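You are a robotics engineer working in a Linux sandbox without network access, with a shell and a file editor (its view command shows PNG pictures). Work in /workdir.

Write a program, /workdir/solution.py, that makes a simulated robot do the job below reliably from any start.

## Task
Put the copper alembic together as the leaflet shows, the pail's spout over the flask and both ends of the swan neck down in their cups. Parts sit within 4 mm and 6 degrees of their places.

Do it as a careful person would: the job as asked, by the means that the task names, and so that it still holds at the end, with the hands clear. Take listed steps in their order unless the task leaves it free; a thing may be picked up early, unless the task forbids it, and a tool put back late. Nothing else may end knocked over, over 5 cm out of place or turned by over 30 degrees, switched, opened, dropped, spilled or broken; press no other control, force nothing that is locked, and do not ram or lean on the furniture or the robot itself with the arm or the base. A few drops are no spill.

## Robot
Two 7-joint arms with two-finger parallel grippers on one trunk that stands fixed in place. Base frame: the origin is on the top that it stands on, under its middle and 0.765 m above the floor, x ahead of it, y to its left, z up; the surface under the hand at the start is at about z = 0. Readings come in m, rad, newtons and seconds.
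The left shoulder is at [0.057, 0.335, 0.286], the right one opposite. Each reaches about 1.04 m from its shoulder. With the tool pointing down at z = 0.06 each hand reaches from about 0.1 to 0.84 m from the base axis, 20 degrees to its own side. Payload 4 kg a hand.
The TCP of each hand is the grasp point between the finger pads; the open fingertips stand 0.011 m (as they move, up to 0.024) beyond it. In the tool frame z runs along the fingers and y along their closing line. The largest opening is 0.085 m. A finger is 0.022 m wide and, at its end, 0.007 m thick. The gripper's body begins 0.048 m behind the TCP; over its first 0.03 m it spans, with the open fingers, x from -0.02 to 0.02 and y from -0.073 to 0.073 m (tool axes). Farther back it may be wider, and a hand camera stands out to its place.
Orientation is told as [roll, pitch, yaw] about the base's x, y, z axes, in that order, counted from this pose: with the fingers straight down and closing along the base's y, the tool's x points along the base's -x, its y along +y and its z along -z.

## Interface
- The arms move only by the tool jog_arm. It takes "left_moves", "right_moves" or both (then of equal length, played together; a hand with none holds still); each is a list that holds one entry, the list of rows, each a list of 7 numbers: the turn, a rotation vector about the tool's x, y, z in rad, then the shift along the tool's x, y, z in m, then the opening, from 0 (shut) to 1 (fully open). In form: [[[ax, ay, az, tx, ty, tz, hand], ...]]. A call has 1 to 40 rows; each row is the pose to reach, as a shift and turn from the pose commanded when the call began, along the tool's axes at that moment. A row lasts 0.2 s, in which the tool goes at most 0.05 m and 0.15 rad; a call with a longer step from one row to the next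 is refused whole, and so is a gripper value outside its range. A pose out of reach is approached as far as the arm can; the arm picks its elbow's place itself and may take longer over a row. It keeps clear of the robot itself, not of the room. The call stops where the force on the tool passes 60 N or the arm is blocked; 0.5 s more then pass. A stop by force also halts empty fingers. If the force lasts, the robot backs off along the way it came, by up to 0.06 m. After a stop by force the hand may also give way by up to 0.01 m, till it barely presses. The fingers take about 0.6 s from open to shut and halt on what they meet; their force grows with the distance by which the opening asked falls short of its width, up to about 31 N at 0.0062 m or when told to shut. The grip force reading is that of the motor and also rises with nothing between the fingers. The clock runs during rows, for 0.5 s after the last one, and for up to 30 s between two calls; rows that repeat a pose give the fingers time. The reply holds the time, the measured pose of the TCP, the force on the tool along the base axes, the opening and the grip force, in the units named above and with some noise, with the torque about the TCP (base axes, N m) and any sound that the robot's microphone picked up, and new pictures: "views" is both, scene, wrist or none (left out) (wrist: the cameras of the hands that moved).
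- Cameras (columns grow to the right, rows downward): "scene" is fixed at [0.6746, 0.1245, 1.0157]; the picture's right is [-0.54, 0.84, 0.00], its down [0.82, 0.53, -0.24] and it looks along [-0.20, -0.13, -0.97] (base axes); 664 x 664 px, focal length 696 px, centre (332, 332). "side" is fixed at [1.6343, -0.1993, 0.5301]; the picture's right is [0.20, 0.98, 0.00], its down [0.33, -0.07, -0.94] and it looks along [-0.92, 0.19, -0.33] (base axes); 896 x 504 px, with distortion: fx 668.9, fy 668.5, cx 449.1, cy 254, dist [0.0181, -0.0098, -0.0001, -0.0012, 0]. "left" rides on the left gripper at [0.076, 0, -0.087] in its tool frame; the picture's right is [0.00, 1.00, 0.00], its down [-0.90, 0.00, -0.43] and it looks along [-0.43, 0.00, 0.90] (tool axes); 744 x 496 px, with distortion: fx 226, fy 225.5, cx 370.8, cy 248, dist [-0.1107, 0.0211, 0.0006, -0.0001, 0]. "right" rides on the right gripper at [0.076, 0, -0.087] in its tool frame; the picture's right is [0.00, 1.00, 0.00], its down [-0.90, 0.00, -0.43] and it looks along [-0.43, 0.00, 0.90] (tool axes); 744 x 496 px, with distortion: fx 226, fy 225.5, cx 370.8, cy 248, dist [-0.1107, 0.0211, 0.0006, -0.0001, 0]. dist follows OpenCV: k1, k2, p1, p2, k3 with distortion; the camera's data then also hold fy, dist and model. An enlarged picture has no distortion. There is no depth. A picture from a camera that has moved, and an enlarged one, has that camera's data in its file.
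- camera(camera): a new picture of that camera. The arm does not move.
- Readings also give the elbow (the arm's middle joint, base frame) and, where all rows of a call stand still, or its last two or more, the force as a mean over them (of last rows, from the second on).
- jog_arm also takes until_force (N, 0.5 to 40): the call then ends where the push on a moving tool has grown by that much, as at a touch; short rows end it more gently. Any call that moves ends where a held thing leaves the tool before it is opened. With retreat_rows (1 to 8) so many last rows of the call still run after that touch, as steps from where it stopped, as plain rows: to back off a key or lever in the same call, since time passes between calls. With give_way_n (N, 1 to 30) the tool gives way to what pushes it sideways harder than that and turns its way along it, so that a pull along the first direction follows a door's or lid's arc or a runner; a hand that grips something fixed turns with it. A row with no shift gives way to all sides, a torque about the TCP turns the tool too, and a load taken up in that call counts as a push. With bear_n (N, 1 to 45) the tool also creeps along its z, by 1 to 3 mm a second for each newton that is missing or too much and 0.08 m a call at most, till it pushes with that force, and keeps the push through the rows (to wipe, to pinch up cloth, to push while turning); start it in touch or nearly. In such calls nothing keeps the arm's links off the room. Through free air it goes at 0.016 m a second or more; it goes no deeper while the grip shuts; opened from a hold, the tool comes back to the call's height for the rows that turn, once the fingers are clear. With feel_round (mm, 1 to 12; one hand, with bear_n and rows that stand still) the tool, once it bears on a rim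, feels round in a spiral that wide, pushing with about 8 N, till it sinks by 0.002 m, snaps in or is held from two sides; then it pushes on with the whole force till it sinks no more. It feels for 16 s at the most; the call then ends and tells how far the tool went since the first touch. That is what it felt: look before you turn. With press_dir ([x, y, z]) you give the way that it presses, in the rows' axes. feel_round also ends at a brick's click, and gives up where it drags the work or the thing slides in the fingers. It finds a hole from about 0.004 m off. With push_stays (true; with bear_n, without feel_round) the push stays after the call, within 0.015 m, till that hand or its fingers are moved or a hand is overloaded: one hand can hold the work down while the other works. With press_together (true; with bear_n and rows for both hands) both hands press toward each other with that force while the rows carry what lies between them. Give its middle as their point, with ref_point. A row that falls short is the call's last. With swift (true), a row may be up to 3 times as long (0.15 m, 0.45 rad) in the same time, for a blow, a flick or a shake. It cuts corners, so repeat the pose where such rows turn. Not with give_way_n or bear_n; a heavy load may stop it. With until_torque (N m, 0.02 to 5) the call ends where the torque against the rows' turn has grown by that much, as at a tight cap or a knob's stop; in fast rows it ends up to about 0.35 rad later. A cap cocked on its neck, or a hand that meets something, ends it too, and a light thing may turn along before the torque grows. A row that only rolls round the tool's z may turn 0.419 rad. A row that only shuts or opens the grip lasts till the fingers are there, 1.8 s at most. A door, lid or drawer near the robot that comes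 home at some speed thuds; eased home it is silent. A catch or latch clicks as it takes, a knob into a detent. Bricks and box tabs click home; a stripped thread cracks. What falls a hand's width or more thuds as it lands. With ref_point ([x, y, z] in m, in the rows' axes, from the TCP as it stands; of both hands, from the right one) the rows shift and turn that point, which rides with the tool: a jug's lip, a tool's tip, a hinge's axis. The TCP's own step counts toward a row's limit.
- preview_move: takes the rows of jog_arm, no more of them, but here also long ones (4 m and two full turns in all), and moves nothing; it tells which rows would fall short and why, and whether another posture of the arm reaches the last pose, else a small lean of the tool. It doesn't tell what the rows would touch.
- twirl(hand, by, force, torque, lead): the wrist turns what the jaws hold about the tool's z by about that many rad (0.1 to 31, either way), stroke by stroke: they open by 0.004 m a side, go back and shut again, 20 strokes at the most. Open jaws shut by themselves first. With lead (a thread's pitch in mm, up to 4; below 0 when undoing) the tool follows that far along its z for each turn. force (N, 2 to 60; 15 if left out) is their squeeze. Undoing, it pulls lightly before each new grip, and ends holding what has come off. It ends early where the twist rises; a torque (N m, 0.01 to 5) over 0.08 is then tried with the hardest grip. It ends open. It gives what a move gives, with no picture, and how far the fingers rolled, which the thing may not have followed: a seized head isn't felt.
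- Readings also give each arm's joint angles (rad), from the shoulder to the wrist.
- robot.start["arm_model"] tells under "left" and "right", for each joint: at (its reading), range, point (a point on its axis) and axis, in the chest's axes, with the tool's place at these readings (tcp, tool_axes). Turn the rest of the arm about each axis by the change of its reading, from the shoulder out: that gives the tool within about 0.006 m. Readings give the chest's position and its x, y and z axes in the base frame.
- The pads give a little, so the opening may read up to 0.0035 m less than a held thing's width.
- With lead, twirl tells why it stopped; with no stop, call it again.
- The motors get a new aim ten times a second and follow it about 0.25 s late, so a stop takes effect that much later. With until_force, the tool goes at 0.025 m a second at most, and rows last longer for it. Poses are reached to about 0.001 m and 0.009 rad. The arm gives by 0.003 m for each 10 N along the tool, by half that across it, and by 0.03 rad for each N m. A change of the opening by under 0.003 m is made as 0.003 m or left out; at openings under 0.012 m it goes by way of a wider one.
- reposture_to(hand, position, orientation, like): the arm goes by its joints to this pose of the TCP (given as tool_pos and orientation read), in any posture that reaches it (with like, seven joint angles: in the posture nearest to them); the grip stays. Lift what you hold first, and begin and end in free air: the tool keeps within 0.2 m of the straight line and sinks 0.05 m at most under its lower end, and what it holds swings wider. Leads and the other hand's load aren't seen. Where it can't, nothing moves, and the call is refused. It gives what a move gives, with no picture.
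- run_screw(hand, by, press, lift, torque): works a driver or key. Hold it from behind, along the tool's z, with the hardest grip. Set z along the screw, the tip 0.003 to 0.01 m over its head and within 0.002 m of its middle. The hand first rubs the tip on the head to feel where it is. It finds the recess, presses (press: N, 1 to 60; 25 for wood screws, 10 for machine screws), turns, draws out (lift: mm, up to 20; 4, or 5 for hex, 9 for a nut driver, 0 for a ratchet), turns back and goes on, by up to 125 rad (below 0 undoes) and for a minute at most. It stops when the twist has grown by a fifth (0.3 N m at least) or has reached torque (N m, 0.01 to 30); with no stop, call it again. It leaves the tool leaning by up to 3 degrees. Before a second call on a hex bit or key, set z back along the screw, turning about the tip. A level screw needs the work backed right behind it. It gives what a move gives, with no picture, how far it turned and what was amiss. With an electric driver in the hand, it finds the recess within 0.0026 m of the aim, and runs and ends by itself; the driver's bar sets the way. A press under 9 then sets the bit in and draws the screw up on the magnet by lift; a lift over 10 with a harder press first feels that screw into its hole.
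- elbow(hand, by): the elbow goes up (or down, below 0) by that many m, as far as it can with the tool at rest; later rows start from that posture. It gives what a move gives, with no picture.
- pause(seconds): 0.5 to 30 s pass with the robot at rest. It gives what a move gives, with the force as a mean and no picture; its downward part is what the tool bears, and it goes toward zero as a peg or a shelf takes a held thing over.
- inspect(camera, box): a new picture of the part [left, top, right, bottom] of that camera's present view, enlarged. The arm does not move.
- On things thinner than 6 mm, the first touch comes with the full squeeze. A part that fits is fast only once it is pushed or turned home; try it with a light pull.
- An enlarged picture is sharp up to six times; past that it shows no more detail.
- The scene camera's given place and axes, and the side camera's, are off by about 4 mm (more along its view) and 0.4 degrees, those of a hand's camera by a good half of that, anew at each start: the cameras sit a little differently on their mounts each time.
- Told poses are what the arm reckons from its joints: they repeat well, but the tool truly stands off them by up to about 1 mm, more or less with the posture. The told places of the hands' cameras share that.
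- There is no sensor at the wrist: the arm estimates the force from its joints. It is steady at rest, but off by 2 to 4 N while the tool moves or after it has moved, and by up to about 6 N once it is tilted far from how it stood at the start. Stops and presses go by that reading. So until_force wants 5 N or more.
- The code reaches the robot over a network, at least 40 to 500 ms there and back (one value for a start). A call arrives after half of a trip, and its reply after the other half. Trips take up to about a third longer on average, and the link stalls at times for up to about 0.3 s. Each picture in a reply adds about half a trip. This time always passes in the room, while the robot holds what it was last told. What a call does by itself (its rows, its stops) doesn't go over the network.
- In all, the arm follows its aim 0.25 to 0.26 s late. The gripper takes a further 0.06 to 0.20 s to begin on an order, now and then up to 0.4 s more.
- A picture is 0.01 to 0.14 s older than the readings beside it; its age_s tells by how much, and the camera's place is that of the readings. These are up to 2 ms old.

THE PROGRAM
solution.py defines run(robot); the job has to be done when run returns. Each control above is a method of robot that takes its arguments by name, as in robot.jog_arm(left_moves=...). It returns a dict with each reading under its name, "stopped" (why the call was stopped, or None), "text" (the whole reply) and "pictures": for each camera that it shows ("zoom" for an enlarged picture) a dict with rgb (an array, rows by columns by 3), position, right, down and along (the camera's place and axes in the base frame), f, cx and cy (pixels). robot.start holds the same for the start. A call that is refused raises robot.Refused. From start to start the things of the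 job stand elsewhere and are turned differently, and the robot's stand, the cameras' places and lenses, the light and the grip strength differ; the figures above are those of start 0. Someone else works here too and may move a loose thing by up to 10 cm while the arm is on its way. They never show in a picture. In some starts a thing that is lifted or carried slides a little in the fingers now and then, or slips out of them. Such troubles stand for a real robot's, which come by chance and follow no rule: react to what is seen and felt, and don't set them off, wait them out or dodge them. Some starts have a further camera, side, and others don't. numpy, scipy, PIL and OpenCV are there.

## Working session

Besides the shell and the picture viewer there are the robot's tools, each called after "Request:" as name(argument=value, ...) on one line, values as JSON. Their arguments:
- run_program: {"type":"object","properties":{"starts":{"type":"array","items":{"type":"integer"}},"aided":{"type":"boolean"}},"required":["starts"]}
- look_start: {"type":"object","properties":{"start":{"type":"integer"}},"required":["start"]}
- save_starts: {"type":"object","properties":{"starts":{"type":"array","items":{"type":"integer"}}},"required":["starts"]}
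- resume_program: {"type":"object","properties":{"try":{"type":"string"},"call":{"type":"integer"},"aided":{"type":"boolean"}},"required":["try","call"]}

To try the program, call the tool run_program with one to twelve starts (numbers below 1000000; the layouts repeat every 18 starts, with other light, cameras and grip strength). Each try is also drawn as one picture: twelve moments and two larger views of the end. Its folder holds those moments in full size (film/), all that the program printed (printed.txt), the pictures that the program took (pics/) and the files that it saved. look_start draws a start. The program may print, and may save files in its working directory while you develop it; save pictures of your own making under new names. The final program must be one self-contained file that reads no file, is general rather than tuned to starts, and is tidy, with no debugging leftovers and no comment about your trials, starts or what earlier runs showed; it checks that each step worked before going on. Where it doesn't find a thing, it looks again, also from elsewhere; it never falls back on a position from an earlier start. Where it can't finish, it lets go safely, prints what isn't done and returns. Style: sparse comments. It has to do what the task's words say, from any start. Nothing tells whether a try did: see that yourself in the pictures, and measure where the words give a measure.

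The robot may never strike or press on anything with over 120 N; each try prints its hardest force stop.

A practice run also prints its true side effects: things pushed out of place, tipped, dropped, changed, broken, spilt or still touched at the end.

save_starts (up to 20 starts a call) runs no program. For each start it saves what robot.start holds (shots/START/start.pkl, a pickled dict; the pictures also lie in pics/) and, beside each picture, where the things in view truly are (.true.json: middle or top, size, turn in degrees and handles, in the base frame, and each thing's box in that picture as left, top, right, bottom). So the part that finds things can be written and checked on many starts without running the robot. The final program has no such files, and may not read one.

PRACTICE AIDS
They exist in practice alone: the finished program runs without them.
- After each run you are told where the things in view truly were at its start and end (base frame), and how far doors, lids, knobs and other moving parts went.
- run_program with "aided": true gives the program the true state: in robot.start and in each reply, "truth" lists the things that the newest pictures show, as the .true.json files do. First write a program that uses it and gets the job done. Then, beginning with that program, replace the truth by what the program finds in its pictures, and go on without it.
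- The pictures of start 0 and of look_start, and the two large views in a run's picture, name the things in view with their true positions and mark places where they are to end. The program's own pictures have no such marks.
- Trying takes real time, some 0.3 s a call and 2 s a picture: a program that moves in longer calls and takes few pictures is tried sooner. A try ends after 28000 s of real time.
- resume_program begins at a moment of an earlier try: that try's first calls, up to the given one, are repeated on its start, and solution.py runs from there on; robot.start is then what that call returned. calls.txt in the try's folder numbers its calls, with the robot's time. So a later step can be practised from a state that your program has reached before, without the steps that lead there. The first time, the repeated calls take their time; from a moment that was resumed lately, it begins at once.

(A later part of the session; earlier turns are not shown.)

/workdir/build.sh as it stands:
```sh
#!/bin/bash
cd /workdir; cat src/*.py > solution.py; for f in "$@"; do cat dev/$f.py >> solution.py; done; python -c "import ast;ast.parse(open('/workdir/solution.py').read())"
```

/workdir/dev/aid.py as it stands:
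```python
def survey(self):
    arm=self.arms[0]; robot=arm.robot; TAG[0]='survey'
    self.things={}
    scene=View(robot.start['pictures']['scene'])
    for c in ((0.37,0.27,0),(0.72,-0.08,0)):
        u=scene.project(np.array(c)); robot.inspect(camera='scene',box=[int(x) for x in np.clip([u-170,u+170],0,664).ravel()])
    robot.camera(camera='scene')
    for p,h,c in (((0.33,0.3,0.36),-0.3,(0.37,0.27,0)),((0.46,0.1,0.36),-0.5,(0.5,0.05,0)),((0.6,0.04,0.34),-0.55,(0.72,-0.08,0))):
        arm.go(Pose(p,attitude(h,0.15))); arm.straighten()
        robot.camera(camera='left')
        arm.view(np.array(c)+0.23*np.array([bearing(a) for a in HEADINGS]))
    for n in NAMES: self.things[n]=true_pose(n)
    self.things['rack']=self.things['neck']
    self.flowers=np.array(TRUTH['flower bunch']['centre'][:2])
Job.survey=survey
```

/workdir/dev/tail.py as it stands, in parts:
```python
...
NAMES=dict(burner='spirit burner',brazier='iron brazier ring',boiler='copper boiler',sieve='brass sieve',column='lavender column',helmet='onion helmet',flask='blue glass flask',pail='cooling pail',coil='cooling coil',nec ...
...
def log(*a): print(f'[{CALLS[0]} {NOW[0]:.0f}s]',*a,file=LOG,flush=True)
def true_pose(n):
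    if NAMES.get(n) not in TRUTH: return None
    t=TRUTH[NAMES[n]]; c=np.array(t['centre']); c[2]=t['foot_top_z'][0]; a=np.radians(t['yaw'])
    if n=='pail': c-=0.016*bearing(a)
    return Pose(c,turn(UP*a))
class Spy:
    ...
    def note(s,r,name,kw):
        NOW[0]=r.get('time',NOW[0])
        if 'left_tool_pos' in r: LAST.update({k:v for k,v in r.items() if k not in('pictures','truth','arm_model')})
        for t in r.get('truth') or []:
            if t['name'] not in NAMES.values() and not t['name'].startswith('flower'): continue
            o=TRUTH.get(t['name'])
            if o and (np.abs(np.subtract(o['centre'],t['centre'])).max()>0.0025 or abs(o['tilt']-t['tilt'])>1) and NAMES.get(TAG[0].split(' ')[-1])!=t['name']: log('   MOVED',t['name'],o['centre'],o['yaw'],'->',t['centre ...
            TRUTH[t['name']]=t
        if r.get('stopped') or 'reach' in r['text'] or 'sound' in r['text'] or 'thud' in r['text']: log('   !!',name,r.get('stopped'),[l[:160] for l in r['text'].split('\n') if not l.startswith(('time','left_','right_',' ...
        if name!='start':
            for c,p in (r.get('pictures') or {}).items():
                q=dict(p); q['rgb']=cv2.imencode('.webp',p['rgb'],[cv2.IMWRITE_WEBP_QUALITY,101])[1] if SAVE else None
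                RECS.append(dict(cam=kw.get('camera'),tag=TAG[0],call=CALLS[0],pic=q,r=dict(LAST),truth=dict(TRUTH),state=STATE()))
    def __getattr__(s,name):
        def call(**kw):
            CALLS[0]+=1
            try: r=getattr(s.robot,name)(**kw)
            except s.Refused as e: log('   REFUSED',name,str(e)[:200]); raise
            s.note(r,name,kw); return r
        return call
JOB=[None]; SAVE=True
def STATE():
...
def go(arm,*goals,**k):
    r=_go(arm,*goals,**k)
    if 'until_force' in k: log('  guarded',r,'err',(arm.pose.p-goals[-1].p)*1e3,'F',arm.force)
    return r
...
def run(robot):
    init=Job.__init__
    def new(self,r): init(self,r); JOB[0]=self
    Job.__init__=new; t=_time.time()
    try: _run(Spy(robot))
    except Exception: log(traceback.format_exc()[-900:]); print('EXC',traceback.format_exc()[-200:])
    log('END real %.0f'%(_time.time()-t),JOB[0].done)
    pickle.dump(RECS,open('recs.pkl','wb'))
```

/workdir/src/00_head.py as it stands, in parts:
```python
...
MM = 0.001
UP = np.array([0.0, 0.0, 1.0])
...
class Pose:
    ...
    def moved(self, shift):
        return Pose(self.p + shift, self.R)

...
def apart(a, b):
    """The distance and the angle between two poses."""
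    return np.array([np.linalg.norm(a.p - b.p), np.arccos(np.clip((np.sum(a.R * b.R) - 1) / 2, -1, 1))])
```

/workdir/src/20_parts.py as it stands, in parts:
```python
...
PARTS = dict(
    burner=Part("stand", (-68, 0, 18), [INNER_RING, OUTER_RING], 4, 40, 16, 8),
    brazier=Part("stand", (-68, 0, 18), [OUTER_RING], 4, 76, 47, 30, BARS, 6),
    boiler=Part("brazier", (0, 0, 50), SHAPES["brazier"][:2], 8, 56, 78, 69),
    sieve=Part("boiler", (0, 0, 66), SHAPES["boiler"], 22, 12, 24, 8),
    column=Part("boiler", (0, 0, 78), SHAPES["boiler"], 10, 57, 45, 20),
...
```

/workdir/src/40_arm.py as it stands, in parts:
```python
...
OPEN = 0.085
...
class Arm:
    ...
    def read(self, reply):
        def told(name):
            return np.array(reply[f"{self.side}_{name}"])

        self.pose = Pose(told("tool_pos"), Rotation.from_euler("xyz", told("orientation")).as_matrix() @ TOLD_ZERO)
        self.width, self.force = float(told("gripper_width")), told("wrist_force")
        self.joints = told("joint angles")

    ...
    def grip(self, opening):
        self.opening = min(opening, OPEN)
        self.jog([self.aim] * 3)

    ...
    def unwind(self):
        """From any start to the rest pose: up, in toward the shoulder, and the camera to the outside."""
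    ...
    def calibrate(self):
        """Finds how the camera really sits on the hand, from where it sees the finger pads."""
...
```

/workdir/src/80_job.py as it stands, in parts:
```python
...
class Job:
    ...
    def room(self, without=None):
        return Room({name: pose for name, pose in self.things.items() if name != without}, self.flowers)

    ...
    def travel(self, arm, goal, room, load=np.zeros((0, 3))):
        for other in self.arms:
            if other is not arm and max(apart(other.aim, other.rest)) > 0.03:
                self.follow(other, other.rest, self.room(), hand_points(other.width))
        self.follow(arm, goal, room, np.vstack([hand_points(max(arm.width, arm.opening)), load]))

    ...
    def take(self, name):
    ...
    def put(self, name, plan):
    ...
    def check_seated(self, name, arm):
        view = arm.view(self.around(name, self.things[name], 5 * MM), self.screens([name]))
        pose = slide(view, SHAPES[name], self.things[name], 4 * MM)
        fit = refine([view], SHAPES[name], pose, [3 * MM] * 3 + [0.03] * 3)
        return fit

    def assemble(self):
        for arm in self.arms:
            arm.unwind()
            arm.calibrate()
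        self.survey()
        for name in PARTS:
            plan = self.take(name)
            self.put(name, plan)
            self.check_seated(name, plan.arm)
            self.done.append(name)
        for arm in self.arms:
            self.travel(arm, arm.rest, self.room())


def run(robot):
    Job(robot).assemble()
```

View /workdir/runs/009_start9/film.png

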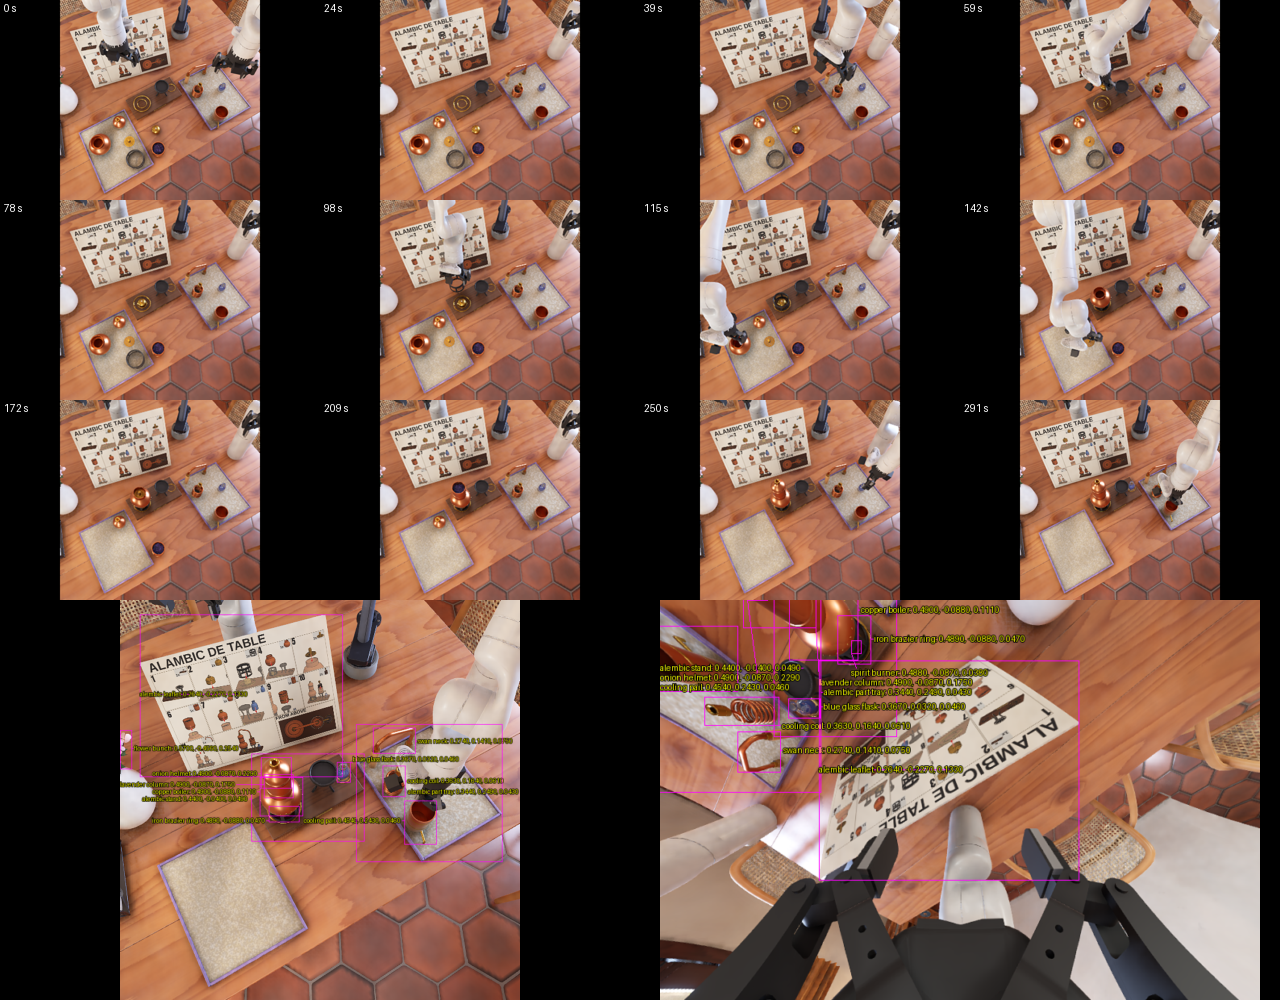

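```bash
cd /workdir && ls runs/009_start9/pics | sed -n '9,16p'; grep -n "inspect" runs/009_start9/calls.txt | head -3; python - <<'E'
s=open('/workdir/dev/tail.py').read()
s=s.replace("q['rgb']=cv2.imencode('.webp',p['rgb'],[cv2.IMWRITE_WEBP_QUALITY,101])[1] if SAVE else None","q['rgb']=None; q['kind']=c")
s=s.replace("            try: r=getattr(s.robot,name)(**kw)\n","            t=_time.time()\n            try: r=getattr(s.robot,name)(**kw); SPENT[name]=SPENT.get(name,0)+_time.time()-t\n")
s=s.replace("JOB=[None]; SAVE=True","JOB=[None]; SPENT={}").replace("JOB[0].done)","JOB[0].done,{k:round(v) for k,v in SPENT.items()},'cpu %.0f'%_time.process_time())")
s=s.replace("[l[:160] for l in r['text'].split('\\n') if not l.startswith(('time','left_','right_','chest'))]","[l[:160] for l in r['text'].split('\\n') if not l.startswith(('time','left_','right_','chest','stopped','left joints','right joints'))],'at',r.get('left_tool_pos') if 'left_moves' in kw else r.get('right_tool_pos'),'rows',len((kw.get('left_moves') or kw.get('right_moves') or [[]])[0])")
s=s.replace("traceback.format_exc()[-900:]","traceback.format_exc()[-500:]")
open('/workdir/dev/tail.py','w').write(s)
s=open('/workdir/dev/aid.py').read()
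s+='''
def assemble(self):
    for arm in self.arms:
        arm.unwind(); arm.calibrate()
    self.survey()
    for name in PARTS:
        if PARTS[name].base not in self.done+['stand'] or name=='neck' and 'helmet' not in self.done: continue
        for attempt in range(3):
            try:
                plan=self.take(name); self.put(name,plan); self.check_seated(name,plan.arm); self.done.append(name); break
            except Trouble as e:
                log('TROUBLE',e); TAG[0]='trouble '+name
                arm=max(self.arms,key=lambda a:apart(a.aim,a.rest)[0]); arm.robot.pause(seconds=1.5)
                log('   width',arm.width); arm.robot.camera(camera=arm.side)
                if 'no room' in str(e) or arm.opening==0 and abs(arm.width-PARTS[name].width*MM)<5*MM and 'stopped' not in str(e): break
                arm.grip(OPEN); arm.go(arm.aim.moved(0.06*UP)); arm.robot.camera(camera=arm.side); arm.robot.camera(camera='scene')
                log('   now',TRUTH[NAMES[name]])
                for n in PARTS:
                    if n not in self.done: self.things[n]=true_pose(n)
                if TRUTH[NAMES[name]]['tilt']>8: break
    for arm in self.arms: self.travel(arm,arm.rest,self.room())
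Job.assemble=assemble
'''
open('/workdir/dev/aid.py','w').write(s)
E
sed -i 's/boiler=Part("brazier", (0, 0, 50), SHAPES\["brazier"\]\[:2\], 8,/boiler=Part("brazier", (0, 0, 49), SHAPES["brazier"][:2], 9,/' src/20_parts.py; ./build.sh tail aid
```

```text
008_zoom.json
008_zoom.png
016_zoom.json
016_zoom.png
017_zoom.json
017_zoom.png
018_zoom.json
018_zoom.png
6:6 18.0 s inspect
12:12 31.5 s inspect
13:13 32.3 s inspect
```

Request:
run_program(starts=[0,1,2,3,5,6], aided=true)

```text
start 0: the program ran to its end; ended at 371 s after 208 calls; force stops 0; side effects: none; picture: runs/010_start0/film.png
truly, at the start (base frame, m): alembic stand middle [0.459, -0.029, 0.049], turned 134.0 degrees; spirit burner middle [0.832, -0.115, 0.028], turned 134.0 degrees; onion helmet middle [0.608, -0.163, 0.042], turned 134.0 degrees; iron brazier ring middle [0.607, 0.017, 0.029], turned -163.0 degrees; lavender column middle [0.668, -0.251, 0.038], turned 134.0 degrees; copper boiler middle [0.75, -0.179, 0.052], turned 134.0 degrees; swan neck middle [0.274, 0.141, 0.075], turned 134.0 degrees; brass sieve middle [0.702, 0.076, 0.015], turned -84.0 degrees; cooling coil middle [0.338, 0.187, 0.061], turned 111.0 degrees; cooling pail middle [0.418, 0.312, 0.046], turned 152.0 degrees; blue glass flask middle [0.292, 0.291, 0.036], turned -31.0 degrees; alembic leaflet middle [0.279, -0.218, 0.133], turned 137.0 degrees; flower bunch middle [0.57, -0.456, 0.254], turned 45.0 degrees; alembic part tray middle [0.344, 0.249, 0.043], turned 134.0 degrees; flower jug middle [0.598, -0.458, 0.101], turned -5.0 degrees
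truly, at the end (base frame, m): alembic stand middle [0.459, -0.029, 0.049], turned 134.0 degrees; spirit burner middle [0.506, -0.078, 0.038], turned 178.0 degrees; onion helmet middle [0.505, -0.079, 0.229], turned 134.0 degrees; iron brazier ring middle [0.505, -0.079, 0.047], turned -166.0 degrees; lavender column middle [0.506, -0.079, 0.175], turned 133.0 degrees; copper boiler middle [0.506, -0.079, 0.111], turned 134.0 degrees; swan neck middle [0.466, -0.039, 0.251], turned 134.0 degrees; brass sieve middle [0.504, -0.079, 0.148], turned -91.0 degrees; cooling coil middle [0.428, 0.002, 0.147], turned 133.0 degrees; cooling pail middle [0.417, 0.014, 0.13], turned 134.0 degrees; blue glass flask middle [0.389, 0.045, 0.046], turned 59.0 degrees; alembic leaflet middle [0.279, -0.218, 0.133], turned 137.0 degrees; flower bunch middle [0.57, -0.456, 0.254], turned 45.0 degrees; alembic part tray middle [0.344, 0.249, 0.043], turned 134.0 degrees
truly, parts that move: giftbox right inner wall turns from 90 (shut) to 0 (open) degrees: 0 at the start, 0 to 0 on the way, 0 at the end; giftbox right back ear turns from 90 (shut) to 0 (open) degrees: 0 at the start, 0 to 0 on the way, 0 at the end

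start 1: the program ran to its end; ended at 414 s after 204 calls; force stops 0; side effects: none; picture: runs/010_start1/film.png
truly, at the start (base frame, m): alembic stand middle [0.49, -0.068, 0.049], turned 139.0 degrees; spirit burner middle [0.867, -0.15, 0.028], turned 134.0 degrees; onion helmet middle [0.643, -0.199, 0.042], turned 134.0 degrees; iron brazier ring middle [0.787, -0.074, 0.037], turned 134.0 degrees; lavender column middle [0.72, -0.298, 0.038], turned 71.0 degrees; copper boiler middle [0.786, -0.214, 0.052], turned 134.0 degrees; swan neck middle [0.31, 0.105, 0.075], turned 134.0 degrees; brass sieve middle [0.686, -0.016, 0.015], turned 9.0 degrees; cooling coil middle [0.299, 0.223, 0.061], turned -85.0 degrees; cooling pail middle [0.449, 0.303, 0.046], turned -45.0 degrees; blue glass flask middle [0.465, 0.202, 0.036], turned -150.0 degrees; flower bunch middle [0.606, -0.491, 0.254], turned 45.0 degrees; alembic leaflet middle [0.292, -0.255, 0.133], turned 117.0 degrees; alembic part tray middle [0.379, 0.213, 0.043], turned 134.0 degrees; flower jug middle [0.633, -0.493, 0.101], turned -5.0 degrees; alembic part tray middle [0.76, -0.183, 0.007], turned 134.0 degrees
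truly, at the end (base frame, m): alembic stand middle [0.49, -0.068, 0.049], turned 139.0 degrees; spirit burner middle [0.542, -0.113, 0.038], turned 124.0 degrees; onion helmet middle [0.545, -0.113, 0.229], turned 138.0 degrees; iron brazier ring middle [0.543, -0.113, 0.047], turned 139.0 degrees; lavender column middle [0.544, -0.113, 0.175], turned 63.0 degrees; copper boiler middle [0.543, -0.113, 0.111], turned 139.0 degrees; swan neck middle [0.502, -0.076, 0.251], turned 140.0 degrees; brass sieve middle [0.545, -0.113, 0.148], turned 4.0 degrees; cooling coil middle [0.459, -0.04, 0.147], turned 139.0 degrees; cooling pail middle [0.446, -0.029, 0.13], turned 139.0 degrees; blue glass flask middle [0.412, -0.001, 0.046], turned -161.0 degrees; alembic leaflet middle [0.292, -0.255, 0.133], turned 117.0 degrees; alembic part tray middle [0.379, 0.213, 0.043], turned 134.0 degrees; flower bunch middle [0.606, -0.491, 0.254], turned 45.0 degrees

start 2: the program ran to its end; ended at 329 s after 178 calls; force stops 0; side effects: alembic cooler is still touched; picture: runs/010_start2/film.png
truly, at the start (base frame, m): alembic stand middle [0.44, -0.042, 0.049], turned 135.0 degrees; spirit burner middle [0.749, -0.055, 0.028], turned -175.0 degrees; onion helmet middle [0.623, -0.156, 0.042], turned 133.0 degrees; iron brazier ring middle [0.707, 0.053, 0.029], turned -149.0 degrees; lavender column middle [0.682, -0.244, 0.038], turned 133.0 degrees; copper boiler middle [0.765, -0.173, 0.052], turned 133.0 degrees; swan neck middle [0.276, 0.139, 0.075], turned 134.0 degrees; brass sieve middle [0.591, -0.039, 0.015], turned 126.0 degrees; cooling coil middle [0.283, 0.308, 0.061], turned -32.0 degrees; cooling pail middle [0.454, 0.257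, 0.046], turned 147.0 degrees; blue glass flask middle [0.358, 0.218, 0.036], turned 154.0 degrees; alembic leaflet middle [0.271, -0.212, 0.133], turned 140.0 degrees; alembic part tray middle [0.345, 0.247, 0.043], turned 134.0 degrees; flower bunch middle [0.57, -0.456, 0.254], turned 45.0 degrees; flower jug middle [0.598, -0.458, 0.101], turned -5.0 degrees; alembic part tray middle [0.74, -0.142, 0.007], turned 133.0 degrees
truly, at the end (base frame, m): alembic stand middle [0.44, -0.042, 0.049], turned 135.0 degrees; spirit burner middle [0.488, -0.09, 0.038], turned -165.0 degrees; onion helmet middle [0.49, -0.092, 0.229], turned 135.0 degrees; iron brazier ring middle [0.488, -0.09, 0.047], turned -165.0 degrees; lavender column middle [0.489, -0.091, 0.175], turned 120.0 degrees; copper boiler middle [0.489, -0.091, 0.111], turned 140.0 degrees; swan neck middle [0.276, 0.139, 0.075], turned 134.0 degrees; brass sieve middle [0.489, -0.092, 0.148], turned 120.0 degrees; cooling coil middle [0.283, 0.308, 0.061], turned -32.0 degrees; cooling pail middle [0.247, 0.319, 0.325], turned 146.0 degrees; blue glass flask middle [0.368, 0.03, 0.046], turned -165.0 degrees; alembic leaflet middle [0.271, -0.212, 0.133], turned 140.0 degrees; flower bunch middle [0.57, -0.456, 0.254], turned 45.0 degrees; alembic part tray middle [0.345, 0.247, 0.043], turned 134.0 degrees

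start 3: the program ran to its end; ended at 388 s after 211 calls; force stops 0; side effects: none; picture: runs/010_start3/film.png
truly, at the start (base frame, m): alembic stand middle [0.44, -0.04, 0.049], turned 135.0 degrees; spirit burner middle [0.839, -0.104, 0.028], turned 135.0 degrees; onion helmet middle [0.616, -0.159, 0.042], turned 135.0 degrees; iron brazier ring middle [0.7, 0.096, 0.029], turned -83.0 degrees; lavender column middle [0.679, -0.244, 0.038], turned 135.0 degrees; copper boiler middle [0.759, -0.17, 0.052], turned 135.0 degrees; swan neck middle [0.274, 0.141, 0.075], turned 134.0 degrees; brass sieve middle [0.627, 0.0, 0.015], turned 14.0 degrees; cooling coil middle [0.346, 0.141, 0.061], turned 45.0 degrees; cooling pail middle [0.394, 0.279, 0.046], turned -45.0 degrees; blue glass flask middle [0.31, 0.329, 0.036], turned 115.0 degrees; flower bunch middle [0.57, -0.456, 0.254], turned 45.0 degrees; alembic leaflet middle [0.296, -0.17, 0.133], turned 134.0 degrees; alembic part tray middle [0.344, 0.249, 0.043], turned 134.0 degrees; flower jug middle [0.598, -0.458, 0.101], turned -5.0 degrees; alembic part tray middle [0.733, -0.14, 0.007], turned 135.0 degrees
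truly, at the end (base frame, m): alembic stand middle [0.44, -0.04, 0.049], turned 135.0 degrees; spirit burner middle [0.488, -0.087, 0.038], turned 165.0 degrees; onion helmet middle [0.489, -0.089, 0.229], turned 136.0 degrees; iron brazier ring middle [0.488, -0.088, 0.047], turned -105.0 degrees; lavender column middle [0.489, -0.088, 0.175], turned 135.0 degrees; copper boiler middle [0.488, -0.088, 0.111], turned 138.0 degrees; swan neck middle [0.449, -0.05, 0.251], turned 135.0 degrees; brass sieve middle [0.488, -0.088, 0.148], turned 15.0 degrees; cooling coil middle [0.41, -0.009, 0.147], turned 134.0 degrees; cooling pail middle [0.398, 0.002, 0.13], turned 135.0 degrees; blue glass flask middle [0.368, 0.033, 0.046], turned -46.0 degrees; alembic leaflet middle [0.296, -0.17, 0.133], turned 134.0 degrees; flower bunch middle [0.57, -0.456, 0.254], turned 45.0 degrees; alembic part tray middle [0.344, 0.249, 0.043], turned 134.0 degrees
truly, parts that move: giftbox right inner wall turns from 90 (shut) to 0 (open) degrees: 0 at the start, 0 to 0 on the way, 0 at the end; giftbox right back ear turns from 90 (shut) to 0 (open) degrees: 0 at the start, 0 to 0 on the way, 0 at the end

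start 5: the program ran to its end; ended at 398 s after 207 calls; force stops 0; side effects: none; picture: runs/010_start5/film.png
truly, at the start (base frame, m): alembic stand middle [0.511, -0.04, 0.049], turned 135.0 degrees; spirit burner middle [0.711, 0.032, 0.02], turned 54.0 degrees; onion helmet middle [0.678, -0.163, 0.042], turned 134.0 degrees; iron brazier ring middle [0.823, -0.039, 0.037], turned 134.0 degrees; lavender column middle [0.759, -0.257, 0.038], turned 64.0 degrees; copper boiler middle [0.821, -0.179, 0.052], turned 134.0 degrees; swan neck middle [0.345, 0.141, 0.075], turned 134.0 degrees; brass sieve middle [0.767, 0.089, 0.015], turned 171.0 degrees; cooling coil middle [0.335, 0.228, 0.061], turned -149.0 degrees; cooling pail middle [0.459, 0.293, 0.046], turned -57.0 degrees; blue glass flask middle [0.364, 0.323, 0.036], turned -104.0 degrees; alembic leaflet middle [0.358, -0.21, 0.133], turned 127.0 degrees; alembic part tray middle [0.414, 0.249, 0.043], turned 134.0 degrees; flower bunch middle [0.641, -0.456, 0.254], turned 45.0 degrees; flower jug middle [0.668, -0.458, 0.101], turned -5.0 degrees
truly, at the end (base frame, m): alembic stand middle [0.511, -0.04, 0.049], turned 135.0 degrees; spirit burner middle [0.559, -0.087, 0.038], turned 60.0 degrees; onion helmet middle [0.559, -0.086, 0.229], turned 135.0 degrees; iron brazier ring middle [0.559, -0.087, 0.047], turned -165.0 degrees; lavender column middle [0.559, -0.086, 0.175], turned 106.0 degrees; copper boiler middle [0.559, -0.086, 0.111], turned 135.0 degrees; swan neck middle [0.519, -0.048, 0.251], turned 136.0 degrees; brass sieve middle [0.56, -0.085, 0.148], turned 135.0 degrees; cooling coil middle [0.478, -0.009, 0.147], turned 134.0 degrees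; cooling pail middle [0.468, 0.003, 0.13], turned 134.0 degrees; blue glass flask middle [0.439, 0.033, 0.046], turned -119.0 degrees; alembic leaflet middle [0.358, -0.21, 0.133], turned 127.0 degrees; alembic part tray middle [0.414, 0.249, 0.043], turned 134.0 degrees; flower bunch middle [0.641, -0.456, 0.254], turned 45.0 degrees

start 6: the program ran to its end; ended at 352 s after 213 calls; force stops 0; side effects: none; picture: runs/010_start6/film.png
truly, at the start (base frame, m): alembic stand middle [0.475, -0.075, 0.049], turned 135.0 degrees; spirit burner middle [0.699, 0.023, 0.02], turned 150.0 degrees; onion helmet middle [0.655, -0.193, 0.042], turned 136.0 degrees; iron brazier ring middle [0.795, -0.064, 0.037], turned 136.0 degrees; lavender column middle [0.644, -0.052, 0.03], turned -54.0 degrees; copper boiler middle [0.798, -0.204, 0.052], turned 136.0 degrees; swan neck middle [0.31, 0.105, 0.075], turned 134.0 degrees; brass sieve middle [0.843, -0.126, 0.023], turned -133.0 degrees; cooling coil middle [0.394, 0.107, 0.061], turned 42.0 degrees; cooling pail middle [0.425, 0.286, 0.046], turned 76.0 degrees; blue glass flask middle [0.487, 0.22, 0.036], turned -60.0 degrees; alembic leaflet middle [0.282, -0.253, 0.133], turned 146.0 degrees; alembic part tray middle [0.379, 0.213, 0.043], turned 134.0 degrees; flower bunch middle [0.606, -0.491, 0.254], turned 45.0 degrees; flower jug middle [0.633, -0.493, 0.101], turned -5.0 degrees
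truly, at the end (base frame, m): alembic stand middle [0.475, -0.075, 0.049], turned 135.0 degrees; spirit burner middle [0.524, -0.123, 0.038], turned 135.0 degrees; onion helmet middle [0.523, -0.123, 0.229], turned 135.0 degrees; iron brazier ring middle [0.523, -0.122, 0.047], turned 134.0 degrees; lavender column middle [0.523, -0.122, 0.175], turned -60.0 degrees; copper boiler middle [0.523, -0.122, 0.111], turned 135.0 degrees; swan neck middle [0.484, -0.084, 0.251], turned 135.0 degrees; brass sieve middle [0.523, -0.122, 0.148], turned -179.0 degrees; cooling coil middle [0.445, -0.044, 0.147], turned 134.0 degrees; cooling pail middle [0.433, -0.033, 0.13], turned 137.0 degrees; blue glass flask middle [0.404, -0.003, 0.046], turned -75.0 degrees; alembic leaflet middle [0.282, -0.253, 0.133], turned 146.0 degrees; alembic part tray middle [0.379, 0.213, 0.043], turned 134.0 degrees; flower bunch middle [0.606, -0.491, 0.254], turned 45.0 degrees
truly, parts that move: giftbox right inner wall turns from 90 (shut) to 0 (open) degrees: 0 at the start, 0 to 0 on the way, 0 at the end; giftbox right back ear turns from 90 (shut) to 0 (open) degrees: 0 at the start, 0 to 0 on the way, 0 at the end; giftbox right wall top turns from 90 (shut) to 0 (open) degrees: 0 at the start, 0 to 0 on the way, 0 at the end; giftbox right front ear turns from 90 (shut) to 0 (open) degrees: 0 at the start, 0 to 0 on the way, 0 at the end
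```

```bash
cd /workdir; ls; wc -l src/*.py dev/*.py; ls runs; for s in 0 1 2 3 5 6; do echo == $s; grep -E 'TROUBLE|MOVED|!!|REFUSED|END|guarded' runs/010_start$s/log.txt | cut -c1-200 | head -30; done
```

```text
build.sh
dev
pics
runs
shots
solution.py
src
start0
view
   71 src/00_head.py
  143 src/10_shapes.py
   84 src/20_parts.py
  132 src/30_fit.py
  182 src/40_arm.py
   90 src/50_room.py
  226 src/80_job.py
   37 dev/aid.py
   45 dev/ba.py
   60 dev/exp_base.py
   30 dev/grid.py
   20 dev/lib.py
   19 dev/mont.py
   36 dev/opt.py
   11 dev/sheet.py
   11 dev/t1.py
   11 dev/t2.py
   17 dev/t3.py
   15 dev/t4.py
   19 dev/t5.py
    9 dev/tab.py
   94 dev/tail.py
 1362 total
002_start0
003_start0
004_start12
005_start12
006_start12
007_start9
008_start9
009_start9
010_start0
010_start1
010_start2
010_start3
010_start5
010_start6
== 0
[29 58s]   guarded True err [ 0.1 -2.  -0.7] F [0.4 0.8 0.6]
[40 76s]   guarded True err [-0.4  0.3  2.1] F [-1.2  1.2  4.6]
[50 99s]   guarded True err [-1.2 -1.4  0.4] F [-0.5 -0.1  0.7]
[60 112s]   guarded True err [-1.  -1.   1.4] F [0.6 0.8 1.6]
[69 134s]   guarded True err [-0.5 -0.3 -2.1] F [0.1 0.6 0.5]
[78 147s]   guarded True err [0.2 0.1 1.6] F [0.8 0.8 4.9]
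[87 170s]   guarded True err [-0.8 -1.6  0.4] F [-0.2  0.5  3. ]
[97 183s]   guarded True err [-1.4 -1.   2.3] F [-0.9 -0.5  4. ]
[106 205s]   guarded True err [-1.  -0.6 -1.5] F [-0.8  1.2  0.1]
[115 217s]   guarded True err [ 0.7 -0.5  1.7] F [-1.  -1.   5.2]
[123 230s]   guarded True err [-0.5 -0.3 -1.1] F [-1.2  1.6  0.6]
[132 242s]   guarded True err [ 0.4 -0.4  1.4] F [-0.5  0.1  3.9]
[142 267s]   guarded True err [-0.7  0.1 -0.3] F [0.3 0.9 0.7]
[151 281s]    !! jog_arm stopped in row 4 (left hand): the force on the tool changed by as much as was asked; the commanded pose now lies on the row's line, as far along as the tool got [] at [0.3872,
[151 281s]   guarded False err [0.1 0.5 2. ] F [0.  1.1 4.5]
[160 296s]   guarded True err [-0.1 -0.1  0.3] F [-0.3  1.1  1.7]
[169 308s]   guarded True err [-0.8 -0.1  2. ] F [-0.4 -0.2  4.1]
[177 321s]   guarded True err [-0.4  0.   0.2] F [0.  0.8 2.4]
[186 336s]   guarded True err [-0.6 -0.2  0.5] F [0.7 0.6 0.5]
[194 349s]   guarded True err [-0.3  0.1  0.2] F [0.6 0.2 1.3]
[203 361s]   guarded True err [-1.  -0.2  1.3] F [-0.5  0.   2.3]
[208 371s] END real 681 ['burner', 'brazier', 'boiler', 'sieve', 'column', 'helmet', 'flask', 'pail', 'coil', 'neck'] {'jog_arm': 545, 'reposture_to': 29, 'inspect': 90, 'camera': 7} cpu 12
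== 1
[29 62s]   guarded True err [0.7 0.3 0.8] F [-0.1  1.   1. ]
[38 79s]    !! jog_arm stopped in row 4 (right hand): the force on the tool changed by as much as was asked; the commanded pose now lies on the row's line, as far along as the tool got [] at [0.5376, 
[38 79s]   guarded False err [ 0.5 -0.1  1.5] F [0.  1.1 1.8]
[46 94s]   guarded True err [ 0.6 -1.1 -1.5] F [-0.8  1.5  2.1]
[56 111s]   guarded True err [1.  0.2 1.1] F [-0.3  0.5  4.2]
[64 127s]   guarded True err [-0.  -0.8 -1.9] F [ 0.4 -0.1  0.3]
[73 143s]   guarded True err [ 1.1 -0.1  1.6] F [0.1 0.5 2.4]
[81 160s]   guarded True err [ 0.9 -0.4 -0.3] F [0.  1.2 0.7]
[90 176s]   guarded True err [ 1.4 -0.4  2. ] F [-0.9  0.3  5.4]
[98 192s]   guarded True err [-0.6 -0.8 -1.2] F [-0.4  1.3  0.2]
[107 208s]   guarded True err [ 1.1 -0.3  1.7] F [-0.1  0.   2.1]
[115 224s]   guarded True err [ 0.7 -0.3 -0.7] F [-0.2  0.7  0. ]
[124 239s]   guarded True err [ 1.  -0.3  0.7] F [-0.4  1.4  1.7]
[133 262s]   guarded True err [-1.1  0.  -0.2] F [0.4 1.5 1.4]
[142 276s]   guarded True err [-1.1 -0.1  2.1] F [1.3 2.1 6.4]
[151 297s]   guarded True err [ 0.1 -0.2 -0.1] F [0.7 0.7 0.9]
[162 320s]   guarded True err [-0.1 -0.1  2.2] F [-0.4  0.2  4. ]
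[171 343s]   guarded True err [-0.3 -0.5 -0.1] F [-0.4  1.2  1.4]
[181 367s]   guarded True err [0.9 0.2 1.5] F [0.5 1.1 3.4]
[189 384s]   guarded True err [ 0.4 -0.3 -1.1] F [1.4 0.4 2.1]
[198 399s]   guarded True err [0.3 0.1 1.3] F [1.4 1.2 1.7]
[204 414s] END real 759 ['burner', 'brazier', 'boiler', 'sieve', 'column', 'helmet', 'flask', 'pail', 'coil', 'neck'] {'jog_arm': 603, 'reposture_to': 28, 'inspect': 110, 'camera': 8} cpu 12
== 2
[27 52s] TROUBLE the burner is not where it was
[37 67s]   guarded True err [ 0.9 -2.1  0.5] F [-2.1  1.   1.5]
[47 82s]   guarded True err [ 1.  -0.7  2.2] F [-2.1  2.9  3.6]
[56 105s]   guarded True err [0.7 1.1 0.7] F [ 0.8 -1.4  1. ]
[65 118s]   guarded True err [1.  0.4 1.5] F [ 0.1 -1.5  2.4]
[74 142s]   guarded True err [ 0.6 -2.7  0.9] F [-2.5  1.9  0.5]
[84 158s]   guarded True err [ 1.4 -1.   1.7] F [-1.9  0.7  2.6]
[92 174s]   guarded True err [ 1.5 -1.8  0.3] F [-1.8  1.2  0.8]
[102 190s]   guarded True err [ 1.  -1.5  2.4] F [-1.5  2.3  6.8]
[110 206s]   guarded True err [ 0.2 -2.6  0.8] F [-2.5  2.4 -1. ]
[119 220s]   guarded True err [ 0.8 -1.4  2.1] F [-2.7  2.8  5. ]
[127 235s]   guarded True err [ 0.7 -1.8  0.5] F [-2.3  2.8  0.3]
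[137 250s]   guarded True err [ 0.4 -1.4  1.5] F [-2.8  3.2  3. ]
[146 272s]   guarded True err [0.2 0.9 0.3] F [ 1.1 -1.7  2.5]
[156 289s]   guarded True err [-0.2 -0.7  2.2] F [ 0.2 -0.8  3.2]
[164 303s]   guarded True err [-0.4 -0.  -0.2] F [ 1.2 -0.4 -0.4]
[173 317s]    !! jog_arm stopped in row 5 (left hand): the force on the tool changed by as much as was asked; the commanded pose now lies on the row's line, as far along as the tool got [] at [0.4084,
[173 317s]   guarded False err [ 0.4 -0.6  4.9] F [ 0.9 -0.4  1.6]
[174 318s] TROUBLE the pail does not go in
[178 329s] END real 597 ['burner', 'brazier', 'boiler', 'sieve', 'column', 'helmet', 'flask'] {'jog_arm': 462, 'reposture_to': 18, 'inspect': 86, 'camera': 16, 'pause': 6} cpu 10
== 3
[29 56s]   guarded True err [-0.8 -2.  -1.8] F [-0.1  0.9  2.4]
[40 74s]   guarded True err [0.1 0.3 2. ] F [-0.7  0.1  5.6]
[50 98s]   guarded True err [-0.6  1.1 -1.2] F [ 0.6 -0.4 -0.2]
[59 111s]    !! jog_arm stopped in row 4 (left hand): the force on the tool changed by as much as was asked; the commanded pose now lies on the row's line, as far along as the tool got [] at [0.4864, 
[59 111s]   guarded False err [0.4 0.4 1.5] F [1.7 0.1 1.5]
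[68 133s]   guarded True err [0.1 0.6 0.6] F [ 0.7 -0.2  2.7]
[77 148s]   guarded True err [0.6 0.1 1.8] F [0.5 0.8 2. ]
[85 163s]   guarded True err [0.4 0.2 0.5] F [0.8 0.  2.2]
[94 176s]   guarded True err [0.2 0.7 2.1] F [0.7 1.3 5. ]
[102 190s]   guarded True err [0.3 1.  0.8] F [1.1 0.5 3.4]
[112 205s]   guarded True err [0.4 0.2 1.9] F [-0.8  0.   5. ]
[120 219s]   guarded True err [-0.1 -0.1 -0.3] F [1.9 1.6 2.6]
[129 232s]   guarded True err [-0.2 -0.2  1.3] F [-0.2  1.   4.2]
[139 255s]   guarded True err [ 0.1 -0.   0.6] F [ 1.5 -1.3  0.4]
[150 277s]   guarded True err [0.3 0.4 2.4] F [1.1 1.1 6.5]
[159 296s]   guarded True err [-0.4 -0.1 -0.7] F [ 2.1 -0.5 -0.3]
[170 316s]   guarded True err [0.1 0.2 2.2] F [2.3 0.9 4.4]
[178 330s]   guarded True err [0.2 0.1 0.2] F [ 1.8 -0.6 -0.1]
[187 348s]   guarded True err [-0.1 -0.2  1.1] F [ 2.4 -1.   0.4]
[195 361s]   guarded True err [-0.2  0.2  0.6] F [ 1.5 -0.9  1.1]
[204 374s]   guarded True err [-0.5 -0.6  1.6] F [2.  1.1 1.4]
[211 388s] END real 716 ['burner', 'brazier', 'boiler', 'sieve', 'column', 'helmet', 'flask', 'pail', 'coil', 'neck'] {'jog_arm': 561, 'reposture_to': 41, 'inspect': 96, 'camera': 7} cpu 12
== 5
[28 48s]   guarded True err [ 0.3  3.3 -1.7] F [0.  0.2 1.5]
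[38 64s]   guarded True err [0.5 0.3 1.5] F [-1.2 -3.5  4.8]
[47 89s]   guarded True err [-0.8  0.8  1.3] F [0.8 1.1 2.9]
[58 108s]   guarded True err [-0.   0.5  1.2] F [ 0.  -1.3  4.5]
[67 125s]   guarded True err [-0.3  0.5 -0.3] F [0.3 0.7 2.8]
[76 140s]   guarded True err [0.1 0.6 1.8] F [ 0.8 -0.4  4.3]
[85 164s]   guarded True err [ 0.3  3.8 -2. ] F [0.  0.3 0.6]
[95 179s]   guarded True err [1.5 1.3 2.1] F [-1.4  0.2  6.3]
[104 203s]   guarded True err [-0.5  0.4 -0.3] F [1.3 1.7 2.5]
[113 218s]   guarded True err [-0.1  0.6  2. ] F [0.7 0.9 4. ]
[121 232s]   guarded True err [-0.3  0.2 -0. ] F [0.1 0.2 0.8]
[130 246s]   guarded True err [-0.3  0.8  1.5] F [ 1.  -0.5  4.5]
[139 266s]   guarded True err [-1.2  1.1  0. ] F [-0.1  0.6  0.5]
[148 282s]   guarded True err [0.4 0.8 1.9] F [-0.2 -0.8  6.9]
[157 301s]   guarded True err [ 0.2  0.3 -0.4] F [ 0.9 -0.5  0.2]
[167 321s]   guarded True err [-0.3 -0.1  1.6] F [-0.1 -1.   2.8]
[176 341s]   guarded True err [-0.4 -0.3  0.2] F [0.9 0.2 1.1]
[185 359s]   guarded True err [ 0.3 -0.1  0.5] F [0.3 0.5 3.4]
[193 373s]   guarded True err [ 0.2  0.1 -1.5] F [-0.5  0.   0.6]
[202 386s]   guarded True err [ 0.2 -0.4  0.6] F [0.  0.1 3.7]
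[207 398s] END real 758 ['burner', 'brazier', 'boiler', 'sieve', 'column', 'helmet', 'flask', 'pail', 'coil', 'neck'] {'jog_arm': 590, 'reposture_to': 30, 'inspect': 120, 'camera': 9} cpu 11
== 6
[28 43s]   guarded True err [0.6 0.3 0.5] F [-1.4  1.2 -1.1]
[37 57s]   guarded True err [0.6 0.1 2.9] F [-0.8 -0.4  5.7]
[46 81s]   guarded True err [ 1.1 -1.2 -0.9] F [-0.5 -1.1  3.5]
[57 97s]   guarded True err [0.5 0.3 1.6] F [-1.  -0.9  6.3]
[66 113s]   guarded True err [-0.3 -0.2 -0.8] F [-1.2 -1.   1.5]
[75 127s]   guarded True err [0.  0.8 2. ] F [-0.6  0.2  6.6]
[83 142s]   guarded True err [-0.1  0.5 -0.2] F [-1.1 -0.4  3.9]
[93 158s]   guarded True err [ 0.3 -0.6  2.7] F [-0.9 -0.3  6.8]
[101 172s]   guarded True err [-0.5 -0.4 -0.7] F [-1.  -0.8  0.6]
[111 186s]   guarded True err [ 0.2 -0.7  2.3] F [ 0.4 -1.8  7.2]
[119 200s]   guarded True err [-0.4  0.2 -0.7] F [0.9 1.8 1. ]
[128 212s]   guarded True err [-0.1 -0.2  1.8] F [-0.5  0.6  3.7]
[137 232s]   guarded True err [0.6 0.  0.1] F [0.3 0.4 1. ]
[146 245s]   guarded True err [ 1.3 -0.6  2.6] F [-1.1 -0.9  4.7]
[154 260s]   guarded True err [ 0.4 -0.2 -0.8] F [ 0.7 -0.7  0.3]
[155 260s] TROUBLE the pail is not where it was
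[165 271s]   guarded True err [ 0.  -0.2  0.3] F [ 0.3 -1.4 -0.4]
[174 284s]    !! jog_arm stopped in row 5 (left hand): the force on the tool changed by as much as was asked; the commanded pose now lies on the row's line, as far along as the tool got [] at [0.445, 
[174 284s]   guarded False err [ 0.5 -0.3  2.4] F [0.5 1.3 1.3]
[182 299s]   guarded True err [ 0.1  0.1 -0. ] F [-0.5 -0.1  1. ]
[191 316s]   guarded True err [ 0.6 -0.6  1.1] F [-0.4  0.5  3.1]
[199 329s]   guarded True err [ 0.2 -0.1  0.7] F [ 1.9 -1.4 -0.5]
[208 341s]   guarded True err [ 0.2 -0.6  2.1] F [-1.   1.5  3.7]
[213 352s] END real 660 ['burner', 'brazier', 'boiler', 'sieve', 'column', 'helmet', 'flask', 'pail', 'coil', 'neck'] {'jog_arm': 509, 'reposture_to': 21, 'inspect': 104, 'camera': 13, 'pause': 3} cpu
```

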